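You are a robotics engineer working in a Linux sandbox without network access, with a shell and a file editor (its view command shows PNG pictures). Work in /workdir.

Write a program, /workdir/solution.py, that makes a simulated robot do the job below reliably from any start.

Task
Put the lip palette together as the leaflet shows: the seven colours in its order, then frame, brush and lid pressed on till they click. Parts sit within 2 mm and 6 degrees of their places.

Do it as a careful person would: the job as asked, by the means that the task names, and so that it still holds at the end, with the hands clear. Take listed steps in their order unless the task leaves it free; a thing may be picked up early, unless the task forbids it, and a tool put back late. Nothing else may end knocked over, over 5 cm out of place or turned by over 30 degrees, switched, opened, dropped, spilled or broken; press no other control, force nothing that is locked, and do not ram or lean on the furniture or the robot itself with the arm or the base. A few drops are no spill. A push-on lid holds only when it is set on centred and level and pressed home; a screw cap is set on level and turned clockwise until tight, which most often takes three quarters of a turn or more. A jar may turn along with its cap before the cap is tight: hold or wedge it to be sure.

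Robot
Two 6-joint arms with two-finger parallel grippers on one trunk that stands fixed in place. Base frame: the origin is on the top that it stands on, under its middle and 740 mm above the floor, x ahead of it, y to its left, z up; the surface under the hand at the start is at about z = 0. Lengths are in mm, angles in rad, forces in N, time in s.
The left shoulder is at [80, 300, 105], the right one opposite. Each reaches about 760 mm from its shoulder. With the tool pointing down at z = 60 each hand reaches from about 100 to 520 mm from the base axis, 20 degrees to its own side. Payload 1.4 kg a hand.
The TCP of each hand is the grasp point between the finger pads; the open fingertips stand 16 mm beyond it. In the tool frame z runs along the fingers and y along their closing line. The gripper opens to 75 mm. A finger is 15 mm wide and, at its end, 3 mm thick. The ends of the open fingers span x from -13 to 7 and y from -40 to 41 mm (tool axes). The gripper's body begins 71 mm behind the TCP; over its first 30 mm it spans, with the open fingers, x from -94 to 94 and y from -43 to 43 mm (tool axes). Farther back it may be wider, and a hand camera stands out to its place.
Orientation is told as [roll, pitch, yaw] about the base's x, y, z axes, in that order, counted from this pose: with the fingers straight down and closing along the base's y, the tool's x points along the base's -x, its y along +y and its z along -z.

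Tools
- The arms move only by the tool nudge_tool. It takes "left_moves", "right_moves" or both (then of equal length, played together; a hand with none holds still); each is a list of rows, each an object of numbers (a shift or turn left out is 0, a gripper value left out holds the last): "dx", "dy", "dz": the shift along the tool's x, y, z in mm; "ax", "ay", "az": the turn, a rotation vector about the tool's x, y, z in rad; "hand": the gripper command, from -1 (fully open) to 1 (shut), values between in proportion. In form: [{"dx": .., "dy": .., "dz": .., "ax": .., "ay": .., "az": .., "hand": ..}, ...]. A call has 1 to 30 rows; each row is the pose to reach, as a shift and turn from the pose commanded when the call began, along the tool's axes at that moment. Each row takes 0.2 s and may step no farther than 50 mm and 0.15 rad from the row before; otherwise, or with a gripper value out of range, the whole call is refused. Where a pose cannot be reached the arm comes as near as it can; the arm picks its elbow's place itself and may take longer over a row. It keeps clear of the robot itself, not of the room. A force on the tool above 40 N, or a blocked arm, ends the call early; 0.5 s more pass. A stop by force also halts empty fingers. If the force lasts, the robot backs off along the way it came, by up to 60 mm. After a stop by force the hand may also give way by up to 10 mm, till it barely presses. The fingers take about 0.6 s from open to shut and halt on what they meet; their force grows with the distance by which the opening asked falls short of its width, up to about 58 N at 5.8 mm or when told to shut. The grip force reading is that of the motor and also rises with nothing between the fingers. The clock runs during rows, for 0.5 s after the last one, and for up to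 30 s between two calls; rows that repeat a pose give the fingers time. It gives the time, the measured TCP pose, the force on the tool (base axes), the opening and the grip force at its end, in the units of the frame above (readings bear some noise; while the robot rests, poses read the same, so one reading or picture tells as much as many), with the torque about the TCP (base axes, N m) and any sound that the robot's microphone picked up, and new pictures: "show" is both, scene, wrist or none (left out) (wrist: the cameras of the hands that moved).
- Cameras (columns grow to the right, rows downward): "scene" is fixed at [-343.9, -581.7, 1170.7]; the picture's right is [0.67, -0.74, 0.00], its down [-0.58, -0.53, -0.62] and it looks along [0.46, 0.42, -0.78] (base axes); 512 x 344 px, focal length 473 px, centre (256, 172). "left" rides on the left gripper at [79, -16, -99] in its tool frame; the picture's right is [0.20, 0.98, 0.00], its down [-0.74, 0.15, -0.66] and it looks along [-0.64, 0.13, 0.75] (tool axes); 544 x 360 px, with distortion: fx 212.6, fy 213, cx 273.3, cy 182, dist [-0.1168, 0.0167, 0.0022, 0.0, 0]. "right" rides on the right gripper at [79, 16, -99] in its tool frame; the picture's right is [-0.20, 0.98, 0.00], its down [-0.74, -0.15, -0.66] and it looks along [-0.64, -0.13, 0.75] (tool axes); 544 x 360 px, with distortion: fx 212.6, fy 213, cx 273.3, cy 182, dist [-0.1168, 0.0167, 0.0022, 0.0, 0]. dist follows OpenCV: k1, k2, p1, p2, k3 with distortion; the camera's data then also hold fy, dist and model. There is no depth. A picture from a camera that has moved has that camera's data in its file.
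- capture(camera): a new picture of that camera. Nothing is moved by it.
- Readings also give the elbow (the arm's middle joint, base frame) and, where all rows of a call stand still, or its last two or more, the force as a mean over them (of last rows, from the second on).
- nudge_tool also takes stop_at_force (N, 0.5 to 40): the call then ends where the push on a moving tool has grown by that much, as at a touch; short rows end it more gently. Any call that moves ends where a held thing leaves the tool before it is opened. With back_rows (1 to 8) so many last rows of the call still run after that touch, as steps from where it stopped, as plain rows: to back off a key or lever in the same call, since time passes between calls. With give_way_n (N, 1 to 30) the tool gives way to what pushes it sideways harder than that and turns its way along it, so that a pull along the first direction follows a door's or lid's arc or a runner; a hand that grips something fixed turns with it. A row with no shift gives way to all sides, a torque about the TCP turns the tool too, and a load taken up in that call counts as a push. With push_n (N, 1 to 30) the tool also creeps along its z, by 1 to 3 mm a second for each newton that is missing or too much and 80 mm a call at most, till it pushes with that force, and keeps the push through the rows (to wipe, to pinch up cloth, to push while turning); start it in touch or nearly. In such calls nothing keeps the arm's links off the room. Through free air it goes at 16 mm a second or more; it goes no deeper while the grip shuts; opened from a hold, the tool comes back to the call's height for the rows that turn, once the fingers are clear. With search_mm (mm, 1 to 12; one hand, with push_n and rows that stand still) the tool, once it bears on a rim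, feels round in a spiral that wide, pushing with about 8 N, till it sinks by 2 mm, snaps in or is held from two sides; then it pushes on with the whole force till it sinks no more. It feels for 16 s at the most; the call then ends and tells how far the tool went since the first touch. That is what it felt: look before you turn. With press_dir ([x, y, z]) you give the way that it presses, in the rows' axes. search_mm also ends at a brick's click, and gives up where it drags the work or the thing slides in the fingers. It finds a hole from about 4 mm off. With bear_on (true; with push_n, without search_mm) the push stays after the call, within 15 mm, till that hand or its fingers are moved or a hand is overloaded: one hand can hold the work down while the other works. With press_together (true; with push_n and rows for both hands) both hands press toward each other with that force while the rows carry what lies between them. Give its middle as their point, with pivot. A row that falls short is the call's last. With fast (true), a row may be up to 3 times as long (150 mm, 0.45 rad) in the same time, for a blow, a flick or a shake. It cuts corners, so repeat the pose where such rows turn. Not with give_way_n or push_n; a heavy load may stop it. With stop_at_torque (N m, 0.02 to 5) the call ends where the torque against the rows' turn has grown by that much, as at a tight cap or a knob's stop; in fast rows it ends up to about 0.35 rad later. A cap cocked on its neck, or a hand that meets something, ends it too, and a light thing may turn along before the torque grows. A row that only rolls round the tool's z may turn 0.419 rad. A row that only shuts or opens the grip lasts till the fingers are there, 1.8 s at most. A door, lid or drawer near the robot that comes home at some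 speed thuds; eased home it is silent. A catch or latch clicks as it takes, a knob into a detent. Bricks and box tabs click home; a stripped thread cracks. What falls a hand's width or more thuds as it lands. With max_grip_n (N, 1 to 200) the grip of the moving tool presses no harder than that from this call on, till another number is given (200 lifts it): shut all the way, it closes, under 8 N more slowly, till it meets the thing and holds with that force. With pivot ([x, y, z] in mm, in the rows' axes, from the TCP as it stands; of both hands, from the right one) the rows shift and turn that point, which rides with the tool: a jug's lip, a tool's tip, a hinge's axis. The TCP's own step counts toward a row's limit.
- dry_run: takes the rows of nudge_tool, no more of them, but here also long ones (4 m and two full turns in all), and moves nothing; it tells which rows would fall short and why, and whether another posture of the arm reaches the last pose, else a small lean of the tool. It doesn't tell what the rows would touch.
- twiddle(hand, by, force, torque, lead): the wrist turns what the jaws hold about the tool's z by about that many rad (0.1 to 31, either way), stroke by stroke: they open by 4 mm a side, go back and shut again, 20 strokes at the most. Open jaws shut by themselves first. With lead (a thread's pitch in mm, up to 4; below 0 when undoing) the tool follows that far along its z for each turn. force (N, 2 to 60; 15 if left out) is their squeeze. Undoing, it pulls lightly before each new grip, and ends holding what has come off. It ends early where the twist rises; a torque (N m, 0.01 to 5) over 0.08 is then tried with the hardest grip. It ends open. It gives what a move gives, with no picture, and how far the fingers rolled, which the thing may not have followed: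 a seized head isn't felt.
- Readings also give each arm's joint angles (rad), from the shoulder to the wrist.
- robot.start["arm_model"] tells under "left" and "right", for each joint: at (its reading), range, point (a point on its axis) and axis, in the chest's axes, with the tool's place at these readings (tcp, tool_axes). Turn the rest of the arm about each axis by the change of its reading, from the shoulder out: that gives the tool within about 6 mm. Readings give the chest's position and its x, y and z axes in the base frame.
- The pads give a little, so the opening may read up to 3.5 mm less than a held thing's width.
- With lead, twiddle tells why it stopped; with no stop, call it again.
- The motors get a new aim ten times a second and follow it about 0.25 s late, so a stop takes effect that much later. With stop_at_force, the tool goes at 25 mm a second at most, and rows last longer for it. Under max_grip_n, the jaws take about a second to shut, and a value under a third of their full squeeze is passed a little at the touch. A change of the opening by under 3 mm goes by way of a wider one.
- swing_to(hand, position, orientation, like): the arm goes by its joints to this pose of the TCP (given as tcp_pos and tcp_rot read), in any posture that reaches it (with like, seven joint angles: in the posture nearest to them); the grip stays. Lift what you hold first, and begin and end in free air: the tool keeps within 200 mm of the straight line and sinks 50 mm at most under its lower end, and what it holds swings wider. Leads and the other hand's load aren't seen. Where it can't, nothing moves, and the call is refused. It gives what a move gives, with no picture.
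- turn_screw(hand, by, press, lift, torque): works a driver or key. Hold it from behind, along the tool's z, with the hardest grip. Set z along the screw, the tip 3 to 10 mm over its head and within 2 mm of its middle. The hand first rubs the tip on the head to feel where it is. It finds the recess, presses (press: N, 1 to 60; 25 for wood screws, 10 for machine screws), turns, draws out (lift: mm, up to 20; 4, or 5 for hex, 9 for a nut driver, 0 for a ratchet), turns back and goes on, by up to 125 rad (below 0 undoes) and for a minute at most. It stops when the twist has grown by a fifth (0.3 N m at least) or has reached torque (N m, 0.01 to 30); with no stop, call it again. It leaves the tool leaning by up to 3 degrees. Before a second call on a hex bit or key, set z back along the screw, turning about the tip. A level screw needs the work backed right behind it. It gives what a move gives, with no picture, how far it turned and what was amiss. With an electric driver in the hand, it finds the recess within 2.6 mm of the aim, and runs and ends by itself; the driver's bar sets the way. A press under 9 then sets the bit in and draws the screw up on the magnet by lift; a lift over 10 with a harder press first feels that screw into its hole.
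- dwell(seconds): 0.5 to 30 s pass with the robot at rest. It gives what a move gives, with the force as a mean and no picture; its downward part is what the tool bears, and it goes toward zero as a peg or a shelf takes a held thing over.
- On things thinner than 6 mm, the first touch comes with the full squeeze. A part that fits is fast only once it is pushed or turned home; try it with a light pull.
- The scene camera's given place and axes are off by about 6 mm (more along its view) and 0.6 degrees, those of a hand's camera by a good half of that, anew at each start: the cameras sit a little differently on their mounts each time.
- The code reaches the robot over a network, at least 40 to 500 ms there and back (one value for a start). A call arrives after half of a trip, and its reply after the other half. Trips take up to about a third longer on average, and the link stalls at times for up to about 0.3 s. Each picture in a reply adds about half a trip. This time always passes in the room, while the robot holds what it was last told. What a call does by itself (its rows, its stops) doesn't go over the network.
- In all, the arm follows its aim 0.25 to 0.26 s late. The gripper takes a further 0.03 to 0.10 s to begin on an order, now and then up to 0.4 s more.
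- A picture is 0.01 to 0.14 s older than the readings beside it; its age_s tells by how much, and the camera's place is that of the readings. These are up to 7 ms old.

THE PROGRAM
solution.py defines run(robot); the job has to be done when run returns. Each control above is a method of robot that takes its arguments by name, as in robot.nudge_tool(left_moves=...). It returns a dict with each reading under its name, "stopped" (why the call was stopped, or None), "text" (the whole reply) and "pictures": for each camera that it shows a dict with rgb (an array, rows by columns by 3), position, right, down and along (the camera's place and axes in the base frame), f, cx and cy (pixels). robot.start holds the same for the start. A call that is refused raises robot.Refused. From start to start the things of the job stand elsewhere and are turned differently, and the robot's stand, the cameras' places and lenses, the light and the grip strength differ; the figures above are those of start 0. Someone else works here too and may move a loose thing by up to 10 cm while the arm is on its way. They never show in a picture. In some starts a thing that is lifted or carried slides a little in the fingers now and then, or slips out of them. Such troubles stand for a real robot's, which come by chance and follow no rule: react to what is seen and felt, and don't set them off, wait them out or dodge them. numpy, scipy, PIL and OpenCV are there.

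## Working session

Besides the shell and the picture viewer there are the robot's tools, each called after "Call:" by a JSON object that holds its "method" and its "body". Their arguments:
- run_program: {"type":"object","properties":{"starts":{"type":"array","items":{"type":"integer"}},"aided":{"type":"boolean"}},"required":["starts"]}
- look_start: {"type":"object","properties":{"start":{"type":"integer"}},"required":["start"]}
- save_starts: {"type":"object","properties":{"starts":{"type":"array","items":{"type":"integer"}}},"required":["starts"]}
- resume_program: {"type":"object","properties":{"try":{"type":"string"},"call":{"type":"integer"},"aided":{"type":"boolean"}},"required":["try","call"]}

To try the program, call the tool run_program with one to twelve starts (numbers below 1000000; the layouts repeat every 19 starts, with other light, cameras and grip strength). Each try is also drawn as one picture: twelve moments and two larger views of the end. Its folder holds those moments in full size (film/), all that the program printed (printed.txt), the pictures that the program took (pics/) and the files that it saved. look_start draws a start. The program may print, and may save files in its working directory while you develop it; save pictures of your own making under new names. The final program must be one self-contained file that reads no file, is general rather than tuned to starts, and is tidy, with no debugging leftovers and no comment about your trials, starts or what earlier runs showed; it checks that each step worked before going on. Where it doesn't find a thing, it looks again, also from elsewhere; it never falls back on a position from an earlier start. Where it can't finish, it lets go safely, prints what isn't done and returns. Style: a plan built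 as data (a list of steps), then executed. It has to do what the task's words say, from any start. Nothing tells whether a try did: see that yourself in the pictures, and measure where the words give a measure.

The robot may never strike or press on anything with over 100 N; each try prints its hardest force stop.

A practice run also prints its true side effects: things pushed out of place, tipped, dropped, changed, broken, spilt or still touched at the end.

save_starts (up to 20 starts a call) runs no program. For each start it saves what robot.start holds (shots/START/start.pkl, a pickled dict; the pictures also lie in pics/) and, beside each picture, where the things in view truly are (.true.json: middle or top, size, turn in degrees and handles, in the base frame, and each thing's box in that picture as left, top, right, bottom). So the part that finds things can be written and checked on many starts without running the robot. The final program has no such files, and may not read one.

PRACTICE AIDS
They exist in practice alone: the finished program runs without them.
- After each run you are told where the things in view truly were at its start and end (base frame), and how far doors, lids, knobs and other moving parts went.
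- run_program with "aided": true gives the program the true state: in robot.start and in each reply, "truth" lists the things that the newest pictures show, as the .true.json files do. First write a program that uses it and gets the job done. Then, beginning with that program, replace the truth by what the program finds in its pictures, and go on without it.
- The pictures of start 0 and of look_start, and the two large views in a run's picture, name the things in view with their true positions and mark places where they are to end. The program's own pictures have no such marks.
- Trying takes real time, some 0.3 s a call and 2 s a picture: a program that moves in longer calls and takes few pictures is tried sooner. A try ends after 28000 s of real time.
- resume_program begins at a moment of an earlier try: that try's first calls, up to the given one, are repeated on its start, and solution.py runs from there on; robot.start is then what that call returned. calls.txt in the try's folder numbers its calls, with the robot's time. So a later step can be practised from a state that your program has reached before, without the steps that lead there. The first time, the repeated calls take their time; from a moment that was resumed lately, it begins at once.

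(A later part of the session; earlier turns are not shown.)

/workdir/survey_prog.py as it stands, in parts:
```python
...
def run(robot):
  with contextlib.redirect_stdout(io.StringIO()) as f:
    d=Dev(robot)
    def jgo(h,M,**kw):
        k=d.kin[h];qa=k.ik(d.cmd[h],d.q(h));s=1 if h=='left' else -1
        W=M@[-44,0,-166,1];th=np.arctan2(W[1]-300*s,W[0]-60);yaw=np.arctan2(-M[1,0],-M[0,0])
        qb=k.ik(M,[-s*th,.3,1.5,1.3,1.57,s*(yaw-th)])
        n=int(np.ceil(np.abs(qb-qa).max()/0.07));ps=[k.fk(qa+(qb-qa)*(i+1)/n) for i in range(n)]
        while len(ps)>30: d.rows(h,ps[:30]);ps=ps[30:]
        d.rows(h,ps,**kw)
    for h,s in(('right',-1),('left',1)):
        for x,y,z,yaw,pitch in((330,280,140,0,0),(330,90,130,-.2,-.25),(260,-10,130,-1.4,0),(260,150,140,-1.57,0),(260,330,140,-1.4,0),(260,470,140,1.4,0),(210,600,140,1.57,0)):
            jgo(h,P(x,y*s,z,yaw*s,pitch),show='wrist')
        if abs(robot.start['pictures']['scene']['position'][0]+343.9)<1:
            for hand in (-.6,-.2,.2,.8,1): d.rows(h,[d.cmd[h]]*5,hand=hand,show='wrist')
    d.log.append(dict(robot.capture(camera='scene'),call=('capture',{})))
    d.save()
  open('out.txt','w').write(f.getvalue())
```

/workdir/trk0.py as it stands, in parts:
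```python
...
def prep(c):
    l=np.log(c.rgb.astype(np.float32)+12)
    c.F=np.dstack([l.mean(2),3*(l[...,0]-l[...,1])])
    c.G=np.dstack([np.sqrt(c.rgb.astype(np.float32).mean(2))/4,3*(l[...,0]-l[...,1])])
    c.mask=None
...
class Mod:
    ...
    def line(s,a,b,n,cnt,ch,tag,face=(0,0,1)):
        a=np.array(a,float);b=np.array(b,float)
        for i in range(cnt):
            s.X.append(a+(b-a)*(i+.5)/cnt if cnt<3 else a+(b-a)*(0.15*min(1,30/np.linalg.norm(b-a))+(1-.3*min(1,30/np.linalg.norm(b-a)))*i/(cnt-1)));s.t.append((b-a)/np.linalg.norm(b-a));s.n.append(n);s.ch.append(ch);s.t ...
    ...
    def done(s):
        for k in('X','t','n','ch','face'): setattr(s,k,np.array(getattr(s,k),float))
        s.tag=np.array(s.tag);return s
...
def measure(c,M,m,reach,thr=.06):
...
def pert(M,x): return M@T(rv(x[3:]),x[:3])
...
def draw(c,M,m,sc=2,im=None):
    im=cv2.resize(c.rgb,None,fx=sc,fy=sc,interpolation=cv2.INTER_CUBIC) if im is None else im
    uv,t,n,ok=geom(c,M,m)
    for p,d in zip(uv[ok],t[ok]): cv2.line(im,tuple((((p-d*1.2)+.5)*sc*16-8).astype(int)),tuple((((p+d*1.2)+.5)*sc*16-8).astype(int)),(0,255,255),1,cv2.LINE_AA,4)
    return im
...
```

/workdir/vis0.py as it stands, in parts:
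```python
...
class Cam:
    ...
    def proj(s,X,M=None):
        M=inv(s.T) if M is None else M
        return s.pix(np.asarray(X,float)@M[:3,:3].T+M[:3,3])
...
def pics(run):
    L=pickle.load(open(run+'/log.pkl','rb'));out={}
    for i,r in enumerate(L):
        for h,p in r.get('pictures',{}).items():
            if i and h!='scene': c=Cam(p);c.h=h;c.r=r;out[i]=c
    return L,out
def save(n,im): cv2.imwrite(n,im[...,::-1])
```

Call:
{"method": "run_program", "body": {"starts": [0,1,3,6,7,12,13,16,17], "aided": true}}

```text
start 0: the program ran to its end; ended at 72 s after 25 calls; force stops 0; side effects: none; picture: runs/007_start0/film.png
truly, at the start (base frame, mm): palette case middle [209.0, -54.0, 5.0], turned -76.0 degrees; beige colour pan middle [297.0, 76.0, 7.0], turned -106.0 degrees; gold colour pan middle [376.0, 403.0, 7.0], turned -178.0 degrees; orange colour pan middle [173.0, 171.0, 7.0], turned 100.0 degrees; pink colour pan middle [247.0, 303.0, 12.0], turned -124.0 degrees; red colour pan middle [371.0, 328.0, 12.0], turned 93.0 degrees; purple colour pan middle [427.0, 168.0, 12.0], turned 134.0 degrees; brown colour pan middle [343.0, 185.0, 12.0], turned -1.0 degrees; palette frame middle [275.0, -318.0, 15.0], turned -96.0 degrees; lip brush middle [438.0, -334.0, 19.0], turned -96.0 degrees; clear palette lid middle [364.0, -327.0, 13.0], turned -96.0 degrees; cover tray middle [351.0, -325.0, 10.0], turned -96.0 degrees; refill tray middle [345.0, 235.0, 5.0], turned -90.0 degrees; palette leaflet middle [595.0, 39.0, 133.0], turned -89.0 degrees
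truly, at the end (base frame, mm): palette case middle [209.0, -54.0, 5.0], turned -76.0 degrees; beige colour pan middle [297.0, 76.0, 7.0], turned -106.0 degrees; gold colour pan middle [376.0, 403.0, 7.0], turned -178.0 degrees; orange colour pan middle [173.0, 171.0, 7.0], turned 100.0 degrees; pink colour pan middle [247.0, 303.0, 12.0], turned -124.0 degrees; red colour pan middle [371.0, 328.0, 12.0], turned 93.0 degrees; purple colour pan middle [427.0, 168.0, 12.0], turned 134.0 degrees; brown colour pan middle [343.0, 185.0, 12.0], turned -1.0 degrees; palette frame middle [275.0, -318.0, 15.0], turned -96.0 degrees; lip brush middle [438.0, -334.0, 19.0], turned -96.0 degrees; clear palette lid middle [364.0, -327.0, 13.0], turned -96.0 degrees; cover tray middle [351.0, -325.0, 10.0], turned -96.0 degrees; refill tray middle [345.0, 235.0, 5.0], turned -90.0 degrees

start 1: the program ran to its end; ended at 45 s after 15 calls; force stops 0; side effects: none; picture: runs/007_start1/film.png
truly, at the start (base frame, mm): palette case middle [391.0, -25.0, 5.0], turned -104.0 degrees; beige colour pan middle [359.0, 150.0, 12.0], turned -37.0 degrees; gold colour pan middle [272.0, -20.0, 7.0], turned 116.0 degrees; orange colour pan middle [166.0, -55.0, 7.0], turned -167.0 degrees; pink colour pan middle [302.0, 162.0, 12.0], turned -109.0 degrees; purple colour pan middle [278.0, 208.0, 12.0], turned 3.0 degrees; palette frame middle [275.0, -329.0, 15.0], turned -80.0 degrees; lip brush middle [436.0, -301.0, 19.0], turned -80.0 degrees; clear palette lid middle [363.0, -313.0, 13.0], turned -80.0 degrees; refill tray middle [354.0, 248.0, 5.0], turned -93.0 degrees; cover tray middle [350.0, -316.0, 10.0], turned -80.0 degrees; palette leaflet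 middle [609.0, -52.0, 133.0], turned -88.0 degrees
truly, at the end (base frame, mm): palette case middle [391.0, -25.0, 5.0], turned -104.0 degrees; gold colour pan middle [272.0, -20.0, 7.0], turned 116.0 degrees; orange colour pan middle [166.0, -55.0, 7.0], turned -167.0 degrees; palette frame middle [275.0, -329.0, 15.0], turned -80.0 degrees; clear palette lid middle [363.0, -313.0, 13.0], turned -80.0 degrees; cover tray middle [350.0, -316.0, 10.0], turned -80.0 degrees; refill tray middle [354.0, 248.0, 5.0], turned -93.0 degrees

start 3: the program ran to its end; ended at 47 s after 15 calls; force stops 0; side effects: none; picture: runs/007_start3/film.png
truly, at the start (base frame, mm): palette case middle [315.0, 170.0, 5.0], turned -90.0 degrees; beige colour pan middle [380.0, 547.0, 12.0], turned 68.0 degrees; gold colour pan middle [249.0, 220.0, 7.0], turned -17.0 degrees; orange colour pan middle [462.0, 151.0, 7.0], turned 133.0 degrees; pink colour pan middle [331.0, 453.0, 12.0], turned 52.0 degrees; red colour pan middle [400.0, 255.0, 7.0], turned 46.0 degrees; purple colour pan middle [115.0, 447.0, 7.0], turned -149.0 degrees; brown colour pan middle [92.0, 527.0, 7.0], turned 77.0 degrees; palette frame middle [283.0, -83.0, 15.0], turned -90.0 degrees; lip brush middle [447.0, -82.0, 19.0], turned -90.0 degrees; clear palette lid middle [373.0, -82.0, 13.0], turned -90.0 degrees; refill tray middle [359.0, 447.0, 5.0], turned -95.0 degrees; cover tray middle [359.0, -82.0, 10.0], turned -90.0 degrees; palette leaflet middle [614.0, 126.0, 133.0], turned -91.0 degrees
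truly, at the end (base frame, mm): palette case middle [315.0, 170.0, 5.0], turned -90.0 degrees; beige colour pan middle [380.0, 547.0, 12.0], turned 68.0 degrees; gold colour pan middle [249.0, 220.0, 7.0], turned -17.0 degrees; orange colour pan middle [462.0, 151.0, 7.0], turned 133.0 degrees; pink colour pan middle [331.0, 453.0, 12.0], turned 52.0 degrees; red colour pan middle [400.0, 255.0, 7.0], turned 46.0 degrees; purple colour pan middle [115.0, 447.0, 7.0], turned -149.0 degrees; brown colour pan middle [92.0, 527.0, 7.0], turned 77.0 degrees; palette frame middle [283.0, -83.0, 15.0], turned -90.0 degrees; lip brush middle [447.0, -82.0, 19.0], turned -90.0 degrees; clear palette lid middle [373.0, -82.0, 13.0], turned -90.0 degrees; refill tray middle [359.0, 447.0, 5.0], turned -95.0 degrees

start 6: the program ran to its end; ended at 45 s after 15 calls; force stops 0; side effects: none; picture: runs/007_start6/film.png
truly, at the start (base frame, mm): palette case middle [318.0, -115.0, 5.0], turned 96.0 degrees; beige colour pan middle [227.0, 327.0, 7.0], turned -9.0 degrees; gold colour pan middle [409.0, -28.0, 7.0], turned 83.0 degrees; orange colour pan middle [165.0, 94.0, 7.0], turned -79.0 degrees; pink colour pan middle [250.0, 161.0, 12.0], turned -108.0 degrees; red colour pan middle [424.0, 242.0, 12.0], turned -125.0 degrees; purple colour pan middle [443.0, 80.0, 12.0], turned -97.0 degrees; brown colour pan middle [366.0, 183.0, 12.0], turned -117.0 degrees; palette frame middle [193.0, -110.0, 10.0], turned 112.0 degrees; lip brush middle [431.0, -384.0, 19.0], turned -96.0 degrees; clear palette lid middle [358.0, -376.0, 13.0], turned -96.0 degrees; cover tray middle [344.0, -375.0, 10.0], turned -96.0 degrees; refill tray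 middle [348.0, 184.0, 5.0], turned -90.0 degrees; palette leaflet middle [613.0, -84.0, 133.0], turned -94.0 degrees
truly, at the end (base frame, mm): palette case middle [318.0, -115.0, 5.0], turned 96.0 degrees; beige colour pan middle [227.0, 327.0, 7.0], turned -9.0 degrees; gold colour pan middle [409.0, -28.0, 7.0], turned 83.0 degrees; orange colour pan middle [165.0, 94.0, 7.0], turned -79.0 degrees; pink colour pan middle [250.0, 161.0, 12.0], turned -108.0 degrees; red colour pan middle [424.0, 242.0, 12.0], turned -125.0 degrees; purple colour pan middle [443.0, 80.0, 12.0], turned -97.0 degrees; brown colour pan middle [366.0, 183.0, 12.0], turned -117.0 degrees; palette frame middle [193.0, -110.0, 10.0], turned 112.0 degrees; lip brush middle [431.0, -384.0, 19.0], turned -96.0 degrees; clear palette lid middle [358.0, -376.0, 13.0], turned -96.0 degrees; cover tray middle [344.0, -375.0, 10.0], turned -96.0 degrees

start 7: the program ran to its end; ended at 42 s after 15 calls; force stops 0; side effects: none; picture: runs/007_start7/film.png
truly, at the start (base frame, mm): palette case middle [233.0, -192.0, 5.0], turned -168.0 degrees; beige colour pan middle [284.0, -51.0, 7.0], turned -116.0 degrees; gold colour pan middle [201.0, 182.0, 7.0], turned 19.0 degrees; orange colour pan middle [415.0, 47.0, 12.0], turned -171.0 degrees; pink colour pan middle [309.0, 307.0, 7.0], turned -155.0 degrees; red colour pan middle [255.0, 63.0, 12.0], turned -137.0 degrees; purple colour pan middle [247.0, -108.0, 7.0], turned 158.0 degrees; brown colour pan middle [448.0, -121.0, 7.0], turned 37.0 degrees; palette frame middle [269.0, -395.0, 15.0], turned -90.0 degrees; lip brush middle [433.0, -395.0, 19.0], turned -90.0 degrees; clear palette lid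 middle [359.0, -395.0, 13.0], turned -90.0 degrees; cover tray middle [345.0, -395.0, 10.0], turned -90.0 degrees; refill tray middle [331.0, 121.0, 5.0], turned -102.0 degrees; palette leaflet middle [621.0, -139.0, 133.0], turned -88.0 degrees
truly, at the end (base frame, mm): palette case middle [233.0, -192.0, 5.0], turned -168.0 degrees; beige colour pan middle [284.0, -51.0, 7.0], turned -116.0 degrees; gold colour pan middle [201.0, 182.0, 7.0], turned 19.0 degrees; orange colour pan middle [415.0, 47.0, 12.0], turned -171.0 degrees; pink colour pan middle [309.0, 307.0, 7.0], turned -155.0 degrees; red colour pan middle [255.0, 63.0, 12.0], turned -137.0 degrees; purple colour pan middle [247.0, -108.0, 7.0], turned 158.0 degrees; brown colour pan middle [448.0, -121.0, 7.0], turned 37.0 degrees; palette frame middle [269.0, -395.0, 15.0], turned -90.0 degrees; lip brush middle [433.0, -395.0, 19.0], turned -90.0 degrees; clear palette lid middle [359.0, -395.0, 13.0], turned -90.0 degrees; cover tray middle [345.0, -395.0, 10.0], turned -90.0 degrees

start 12: the program ran to its end; ended at 47 s after 15 calls; force stops 0; side effects: none; picture: runs/007_start12/film.png
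truly, at the start (base frame, mm): palette case middle [331.0, -48.0, 5.0], turned 171.0 degrees; beige colour pan middle [427.0, 339.0, 12.0], turned 34.0 degrees; gold colour pan middle [371.0, 252.0, 12.0], turned 23.0 degrees; orange colour pan middle [134.0, 295.0, 7.0], turned 22.0 degrees; pink colour pan middle [146.0, 192.0, 7.0], turned -8.0 degrees; red colour pan middle [265.0, 283.0, 12.0], turned 168.0 degrees; purple colour pan middle [185.0, 63.0, 7.0], turned -64.0 degrees; brown colour pan middle [367.0, 301.0, 12.0], turned 9.0 degrees; palette frame middle [276.0, -280.0, 15.0], turned -91.0 degrees; lip brush middle [440.0, -282.0, 19.0], turned -91.0 degrees; clear palette lid middle [366.0, -281.0, 13.0], turned -91.0 degrees; refill tray middle [353.0, 260.0, 5.0], turned -94.0 degrees; cover tray middle [352.0, -281.0, 10.0], turned -91.0 degrees; palette leaflet middle [609.0, -40.0, 133.0], turned -88.0 degrees
truly, at the end (base frame, mm): palette case middle [331.0, -48.0, 5.0], turned 171.0 degrees; beige colour pan middle [427.0, 339.0, 12.0], turned 34.0 degrees; gold colour pan middle [371.0, 252.0, 12.0], turned 23.0 degrees; orange colour pan middle [134.0, 295.0, 7.0], turned 22.0 degrees; pink colour pan middle [146.0, 192.0, 7.0], turned -8.0 degrees; red colour pan middle [265.0, 283.0, 12.0], turned 168.0 degrees; purple colour pan middle [185.0, 63.0, 7.0], turned -64.0 degrees; brown colour pan middle [367.0, 301.0, 12.0], turned 9.0 degrees; palette frame middle [276.0, -280.0, 15.0], turned -91.0 degrees; lip brush middle [440.0, -282.0, 19.0], turned -91.0 degrees; clear palette lid middle [366.0, -281.0, 13.0], turned -91.0 degrees; cover tray middle [352.0, -281.0, 10.0], turned -91.0 degrees; refill tray middle [353.0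, 260.0, 5.0], turned -94.0 degrees

start 13: the program ran to its end; ended at 48 s after 15 calls; force stops 0; side effects: none; picture: runs/007_start13/film.png
truly, at the start (base frame, mm): palette case middle [224.0, -82.0, 5.0], turned -5.0 degrees; beige colour pan middle [428.0, 193.0, 12.0], turned 44.0 degrees; gold colour pan middle [253.0, 276.0, 7.0], turned -152.0 degrees; orange colour pan middle [189.0, 160.0, 7.0], turned 50.0 degrees; pink colour pan middle [286.0, 332.0, 7.0], turned -95.0 degrees; red colour pan middle [422.0, 133.0, 12.0], turned 78.0 degrees; purple colour pan middle [330.0, 217.0, 12.0], turned 95.0 degrees; brown colour pan middle [420.0, -226.0, 7.0], turned 5.0 degrees; palette frame middle [221.0, -196.0, 10.0], turned -163.0 degrees; lip brush middle [383.0, -406.0, 19.0], turned -84.0 degrees; clear palette lid middle [310.0, -413.0, 13.0], turned -84.0 degrees; cover tray middle [296.0, -415.0, 10.0], turned -84.0 degrees; refill tray middle [345.0, 135.0, 5.0], turned -90.0 degrees; palette leaflet middle [615.0, -129.0, 133.0], turned -90.0 degrees
truly, at the end (base frame, mm): palette case middle [224.0, -82.0, 5.0], turned -5.0 degrees; beige colour pan middle [428.0, 193.0, 12.0], turned 44.0 degrees; gold colour pan middle [253.0, 276.0, 7.0], turned -152.0 degrees; orange colour pan middle [189.0, 160.0, 7.0], turned 50.0 degrees; pink colour pan middle [286.0, 332.0, 7.0], turned -95.0 degrees; red colour pan middle [422.0, 133.0, 12.0], turned 78.0 degrees; purple colour pan middle [330.0, 217.0, 12.0], turned 95.0 degrees; brown colour pan middle [420.0, -226.0, 7.0], turned 5.0 degrees; palette frame middle [221.0, -196.0, 10.0], turned -163.0 degrees; lip brush middle [383.0, -406.0, 19.0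], turned -84.0 degrees; clear palette lid middle [310.0, -413.0, 13.0], turned -84.0 degrees; cover tray middle [296.0, -415.0, 10.0], turned -84.0 degrees

start 16: the program ran to its end; ended at 48 s after 15 calls; force stops 0; side effects: none; picture: runs/007_start16/film.png
truly, at the start (base frame, mm): palette case middle [334.0, 188.0, 5.0], turned -66.0 degrees; beige colour pan middle [145.0, 349.0, 7.0], turned -47.0 degrees; gold colour pan middle [336.0, 399.0, 12.0], turned -9.0 degrees; orange colour pan middle [430.0, 465.0, 12.0], turned -72.0 degrees; pink colour pan middle [438.0, 126.0, 7.0], turned -169.0 degrees; red colour pan middle [232.0, 268.0, 7.0], turned 142.0 degrees; purple colour pan middle [405.0, 370.0, 12.0], turned 90.0 degrees; brown colour pan middle [90.0, 437.0, 7.0], turned -95.0 degrees; palette frame middle [135.0, 44.0, 10.0], turned 97.0 degrees; lip brush middle [442.0, -101.0, 19.0], turned -95.0 degrees; clear palette lid middle [369.0, -94.0, 13.0], turned -95.0 degrees; refill tray middle [345.0, 435.0, 5.0], turned -90.0 degrees; cover tray middle [355.0, -93.0, 10.0], turned -95.0 degrees; palette leaflet middle [618.0, 134.0, 133.0], turned -89.0 degrees
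truly, at the end (base frame, mm): palette case middle [334.0, 188.0, 5.0], turned -66.0 degrees; beige colour pan middle [145.0, 349.0, 7.0], turned -47.0 degrees; gold colour pan middle [336.0, 399.0, 12.0], turned -9.0 degrees; orange colour pan middle [430.0, 465.0, 12.0], turned -72.0 degrees; pink colour pan middle [438.0, 126.0, 7.0], turned -169.0 degrees; red colour pan middle [232.0, 268.0, 7.0], turned 142.0 degrees; purple colour pan middle [405.0, 370.0, 12.0], turned 90.0 degrees; palette frame middle [135.0, 44.0, 10.0], turned 97.0 degrees; lip brush middle [442.0, -101.0, 19.0], turned -95.0 degrees; clear palette lid middle [369.0, -94.0, 13.0], turned -95.0 degrees; refill tray middle [345.0, 435.0, 5.0], turned -90.0 degrees

start 17: the program ran to its end; ended at 49 s after 15 calls; force stops 0; side effects: none; picture: runs/007_start17/film.png
truly, at the start (base frame, mm): palette case middle [321.0, 279.0, 5.0], turned -88.0 degrees; beige colour pan middle [185.0, 381.0, 7.0], turned 147.0 degrees; gold colour pan middle [159.0, 486.0, 7.0], turned -129.0 degrees; orange colour pan middle [441.0, 480.0, 12.0], turned -145.0 degrees; pink colour pan middle [210.0, 185.0, 7.0], turned -114.0 degrees; red colour pan middle [457.0, 267.0, 7.0], turned -122.0 degrees; purple colour pan middle [364.0, 614.0, 12.0], turned 86.0 degrees; brown colour pan middle [462.0, 200.0, 7.0], turned -132.0 degrees; palette frame middle [144.0, 15.0, 10.0], turned -64.0 degrees; lip brush middle [453.0, 32.0, 19.0], turned -90.0 degrees; clear palette lid middle [379.0, 32.0, 13.0], turned -90.0 degrees; refill tray middle [352.0, 527.0, 5.0], turned -87.0 degrees; cover tray middle [365.0, 32.0, 10.0], turned -90.0 degrees
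truly, at the end (base frame, mm): palette case middle [321.0, 279.0, 5.0], turned -88.0 degrees; beige colour pan middle [185.0, 381.0, 7.0], turned 147.0 degrees; gold colour pan middle [159.0, 486.0, 7.0], turned -129.0 degrees; orange colour pan middle [441.0, 480.0, 12.0], turned -145.0 degrees; pink colour pan middle [210.0, 185.0, 7.0], turned -114.0 degrees; red colour pan middle [457.0, 267.0, 7.0], turned -122.0 degrees; purple colour pan middle [364.0, 614.0, 12.0], turned 86.0 degrees; brown colour pan middle [462.0, 200.0, 7.0], turned -132.0 degrees; palette frame middle [144.0, 15.0, 10.0], turned -64.0 degrees; lip brush middle [453.0, 32.0, 19.0], turned -90.0 degrees; clear palette lid middle [379.0, 32.0, 13.0], turned -90.0 degrees; refill tray middle [352.0, 527.0, 5.0], turned -87.0 degrees
```

```bash
cd /workdir; python3 -c "
from vis0 import *
import json,glob
tr={}
for run in sorted(glob.glob('runs/00[67]_start*')):
    L=pickle.load(open(run+'/log.pkl','rb'));d={}
    for r in L:
        for t in r.get('truth',[]): d[t['name']]=(t['centre'],t['yaw'],t['foot_top_z'])
    tr[run]=d
pickle.dump(tr,open('tmp/truth.pkl','wb'));print({k[-7:]:len(v) for k,v in tr.items()})
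L,C=pics('runs/007_start0')
print([(i,c.h,c.r[c.h+'_width']) for i,c in C.items() if i in range(7,13) or i>18])
ims=[cv2.resize((255*(C[i].rgb[110:300,90:450][::-1,::-1]/255.)**.6).astype(np.uint8),None,fx=1.8,fy=1.8,interpolation=cv2.INTER_CUBIC) for i in (7,9,12,19,21,24)]
save('tmp/a.png',np.vstack([np.hstack(ims[:3]),np.hstack(ims[3:])]))"
```

```text
{'_start4': 14, '_start9': 14, '_start0': 14, '_start1': 14, 'start12': 14, 'start13': 14, 'start16': 14, 'start17': 14, '_start3': 14, '_start6': 14, '_start7': 14}
[(7, 'right', 74.7), (8, 'right', 60.0), (9, 'right', 44.9), (10, 'right', 30.2), (11, 'right', 7.8), (12, 'right', 0.0), (19, 'left', 74.8), (20, 'left', 60.1), (21, 'left', 45.1), (22, 'left', 30.0), (23, 'left', 7.9), (24, 'left', 0.0)]
```

View /workdir/tmp/a.png

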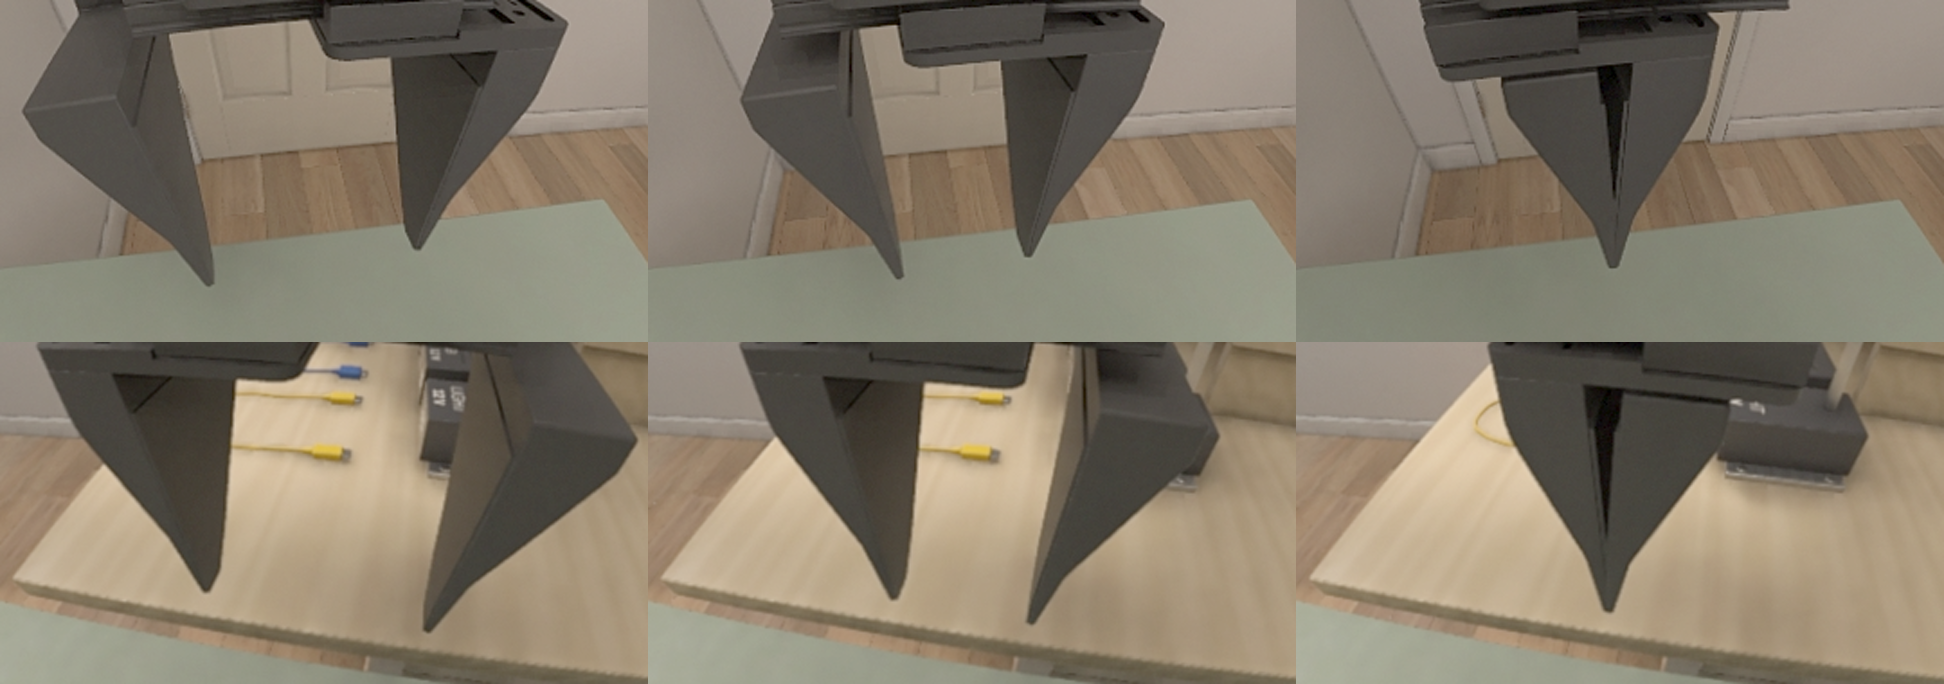

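```bash
cd /workdir; cat > t8.py <<'E'
from trk0 import *
L,C=pics('runs/007_start0')
def mount(c):
    h=c.h;return inv(T(rpy(c.r[h+'_tcp_rot']),c.r[h+'_tcp_pos']))@c.T
MR=mount(C[7]);print(np.mean([mount(c) for c in C.values() if c.h=='right'],0),np.mean([mount(c) for c in C.values() if c.h=='left'],0))
px={'B':{'tip':[(210,285),(251,278),(317,267)],'knee':[(172,238),(222,232),(297,224)],'sh':[(38,137),(104,128),(212,112)],'cor':[(24,110),(94,99),(207,82)],'root':[(170,35),(213,28)]},
    'A':{'tip':[(418,249),(380,256),(317,267)],'knee':[(448,205),(405,212),(338,218)],'sh':[(540,92),(492,92),(408,92)],'cor':[(566,25),(515,22),(423,17)],'root':[(391,58),(354,62)]}}
for f,sg in(('A',1),('B',-1)):
    for n,ps in px[f].items():
        def res(v): return np.concatenate([C[7].proj([v[0],sg*(v[1]+w/2),v[2]],inv(MR))-(449.5-(p[0]+.5)/1.8,299.5-(p[1]+.5)/1.8) for p,w in zip(ps,(74.7,44.9,0))])
        s=least_squares(res,[0,0,0]);print(f,n,s.x.round(1),round(s.cost,1))
E
python3 t8.py
```

```text
[[ -0.203  -0.738  -0.643  78.906]
 [  0.979  -0.153  -0.133  16.447]
 [  0.     -0.657   0.754 -99.56 ]
 [  0.      0.      0.      1.   ]] [[  0.203  -0.739  -0.643  78.855]
 [  0.979   0.154   0.133 -16.32 ]
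 [  0.001  -0.656   0.754 -99.55 ]
 [  0.      0.      0.      1.   ]]
A tip [-3306404.5 -1616776.1  5263223.7] 828.6
A knee [-3723850.  -2113412.6  4698583.8] 961.6
A sh [-4543776.2 -3534833.6  3131824.2] 1377.8
A cor [-3914986.3 -3021865.8  1740697.4] 1626.2
A root [-1862052.2  -697996.8  1005460.5] 106.9
B tip [-2512428.7  -187436.1  3989672. ] 924.9
B knee [-4063515.4  -607356.5  4936349.2] 1237.0
B sh [-5112705.6 -1989514.4  3339490.8] 2431.0
B cor [-6083849.3 -2320969.7  3387829.5] 2693.1
B root [-2052097.8  -238726.6   834704.8] 146.5
```

```bash
cd /workdir; sed -i "s/(('A',1),('B',-1))/(('A',-1),('B',1))/; s/^MR=mount(C\[7\]);print.*/MR=mount(C[7])/" t8.py; python3 t8.py
```

```text
A tip [ 8.2 -2.1 12.5] 0.1
A knee [ 5.1  5.2 -6.9] 2.7
A sh [  5.3  20.8 -49.3] 12.3
A cor [  3.5  21.9 -66.5] 14.5
A root [-52.    2.2 -29.2] 0.0
B tip [ 7.2  2.3 13.8] 0.5
B knee [  5.    8.  -10.2] 2.6
B sh [  7.1  25.  -53.1] 0.9
B cor [  6.6  24.7 -59.7] 0.5
B root [-57.5   2.9 -44.4] 0.3
```

```bash
cd /workdir; cat > t9.py <<'E'
from trk0 import *
import glob
MN={'right':T(Rot.from_matrix([[-.203,-.738,-.643],[.979,-.153,-.133],[0,-.657,.754]]).as_matrix(),(78.9,16.4,-99.55))}
MN['left']=T(Rot.from_matrix([[.203,-.738,-.643],[.979,.153,.133],[0,-.657,.754]]).as_matrix(),(78.9,-16.4,-99.55))
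views=[]
for run in sorted(glob.glob('runs/00[67]_start*')):
    L,C=pics(run);st=int(run.split('start')[1])
    for i,c in C.items():
        w=c.r[c.h+'_width']
        if i%7 in(2,4,6) or w<70: prep(c);c.w=w;c.key=(st,c.h);views.append(c)
for st in range(19):
    s=pickle.load(open(f'shots/{st}/start.pkl','rb'))
    for h in MN: c=Cam(s['pictures'][h]);c.h=h;prep(c);c.w=s[h+'_width'];c.key=(st,h);views.append(c)
# per finger (near=camera side, far): tip-out, knee, shoulder, corner, tip-in, root ; (x,u,z)
V0=np.array([[[7,2,14],[5,8,-10],[7,25,-53],[6.6,24.7,-60],[3,0,15],[-57,1,-44]],[[7,2,14],[5,7,-8],[6,23,-51],[5,23,-66],[3,0,15],[-54,1,-32]]],float)
def model(V,w,h):
    m=Mod();sg=1 if h=='right' else -1
    for v,s in zip(V,(sg,-sg)):
        p=np.c_[v[:,0],s*(v[:,1]+w/2),v[:,2]]
        for a,b,n in((0,1,6),(1,2,10),(2,3,2)): m.line(p[a],p[b],(0,s,0),n,(1,0),f'o{a}',(1,0,-1))
        if w>25: m.line(p[4],p[4]+(p[5]-p[4])*.8,(0,-s,0),12,(1,0),'in',(1,0,-1))
        else: m.line(p[4],p[5],(0,-s,0),12,(1,0),'in',(-1,0,1))
        m.line(p[4],p[0],(0,0,1),1,(1,0),'tip',(1,0,-1));m.t[-1]=np.array([0,1.,0])
    return m.done()
keys=sorted({c.key for c in views});E={k:np.zeros(6) for k in keys};V=V0.copy()
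sgm=np.array([3,3,4.5,.005,.005,.005])
cam=lambda c,e:inv(pert(MN[c.h],e))
for reach in(14,10,6,4,3,2,2,1.5):
    nv=V.size;n=nv+6*len(keys);H=np.zeros((n,n));b=np.zeros(n);rs=[]
    for c in views:
        e=E[c.key];m=model(V,c.w,c.h);ok,nn,q,off=measure(c,cam(c,e),m,reach,.12)
        f=lambda X,e:((c.proj(X[ok],cam(c,e))-q[ok])*nn[ok]).sum(1);r=f(m.X,e)
        key=(round(c.w/3),c.h)
        if 'dX' not in globals(): dX={}
        if key not in dX: dX[key]=[(model(V+.01*np.eye(nv)[k].reshape(V.shape),c.w,c.h).X-m.X) for k in range(nv)]
        Jm=np.array([(f(m.X+d,e)-r)/.01 for d in dX[key]]+[(f(m.X,e+np.eye(6)[k]*1e-4)-r)/1e-4 for k in range(6)]).T
        w=1/(1+(r/(reach/4))**2)/.5**2*(4 if c.w<70 else 1);idx=np.r_[:nv,nv+6*keys.index(c.key)+np.arange(6)]
        H[np.ix_(idx,idx)]+=Jm.T@(Jm*w[:,None]);b[idx]+=Jm.T@(w*r);rs.append(r)
    pv=np.tile([2,2,2],12)*(1 if reach<7 else .01)
    Pm=1/np.r_[pv,np.tile(sgm,len(keys))]**2;x0=np.r_[(V-V0).ravel(),np.concatenate([E[k] for k in keys])]
    d=-np.linalg.solve(H+np.diag(Pm),b+Pm*x0);V=V+d[:nv].reshape(V.shape)
    for a,k in enumerate(keys): E[k]=E[k]+d[nv+6*a:][:6]
    r=np.concatenate(rs);print(reach,len(r),1.48*np.median(np.abs(r)))
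print(V.round(1).tolist());A=np.array(list(E.values()));print(A.mean(0),A.std(0),E[0,'right'],E[0,'left'])
ims=[draw(c,cam(c,E[c.key]),model(V,c.w,c.h),2)[220:600,180:900][::-1,::-1] for c in (views[0],[c for c in views if 40<c.w<50][1])]
save('tmp/a.png',np.hstack(ims));pickle.dump((V,E),open('tmp/fing.pkl','wb'))
E
time python3 t9.py
```

```text
14 6862 5.738563000568202
10 6932 0.7739432979252746
6 6915 0.45992879573030476
4 6899 0.19192002088014232
3 6890 0.15781105627423841
2 6844 0.1509135807546769
2 6831 0.146898836366719
1.5 6714 0.14124740432440783
[[[6.2, 2.8, 15.4], [6.2, 7.6, -12.1], [6.1, 25.3, -54.1], [6.1, 25.3, -60.0], [1.4, -0.4, 21.4], [-56.8, 2.4, -44.1]], [[6.8, 2.0, 14.9], [6.9, 6.7, -12.5], [6.5, 22.5, -49.2], [4.6, 24.5, -65.8], [1.8, -1.2, 19.8], [-50.6, 2.0, -35.0]]]
[ 0.165  0.268 -0.331 -0.     0.002 -0.   ] [2.075 2.03  4.453 0.003 0.003 0.003] [-0.961  1.432 -3.628 -0.001  0.    -0.002] [-0.952  0.772  5.103 -0.001  0.003 -0.003]
real	0m55.616s
user	0m28.605s
sys	0m1.833s
```

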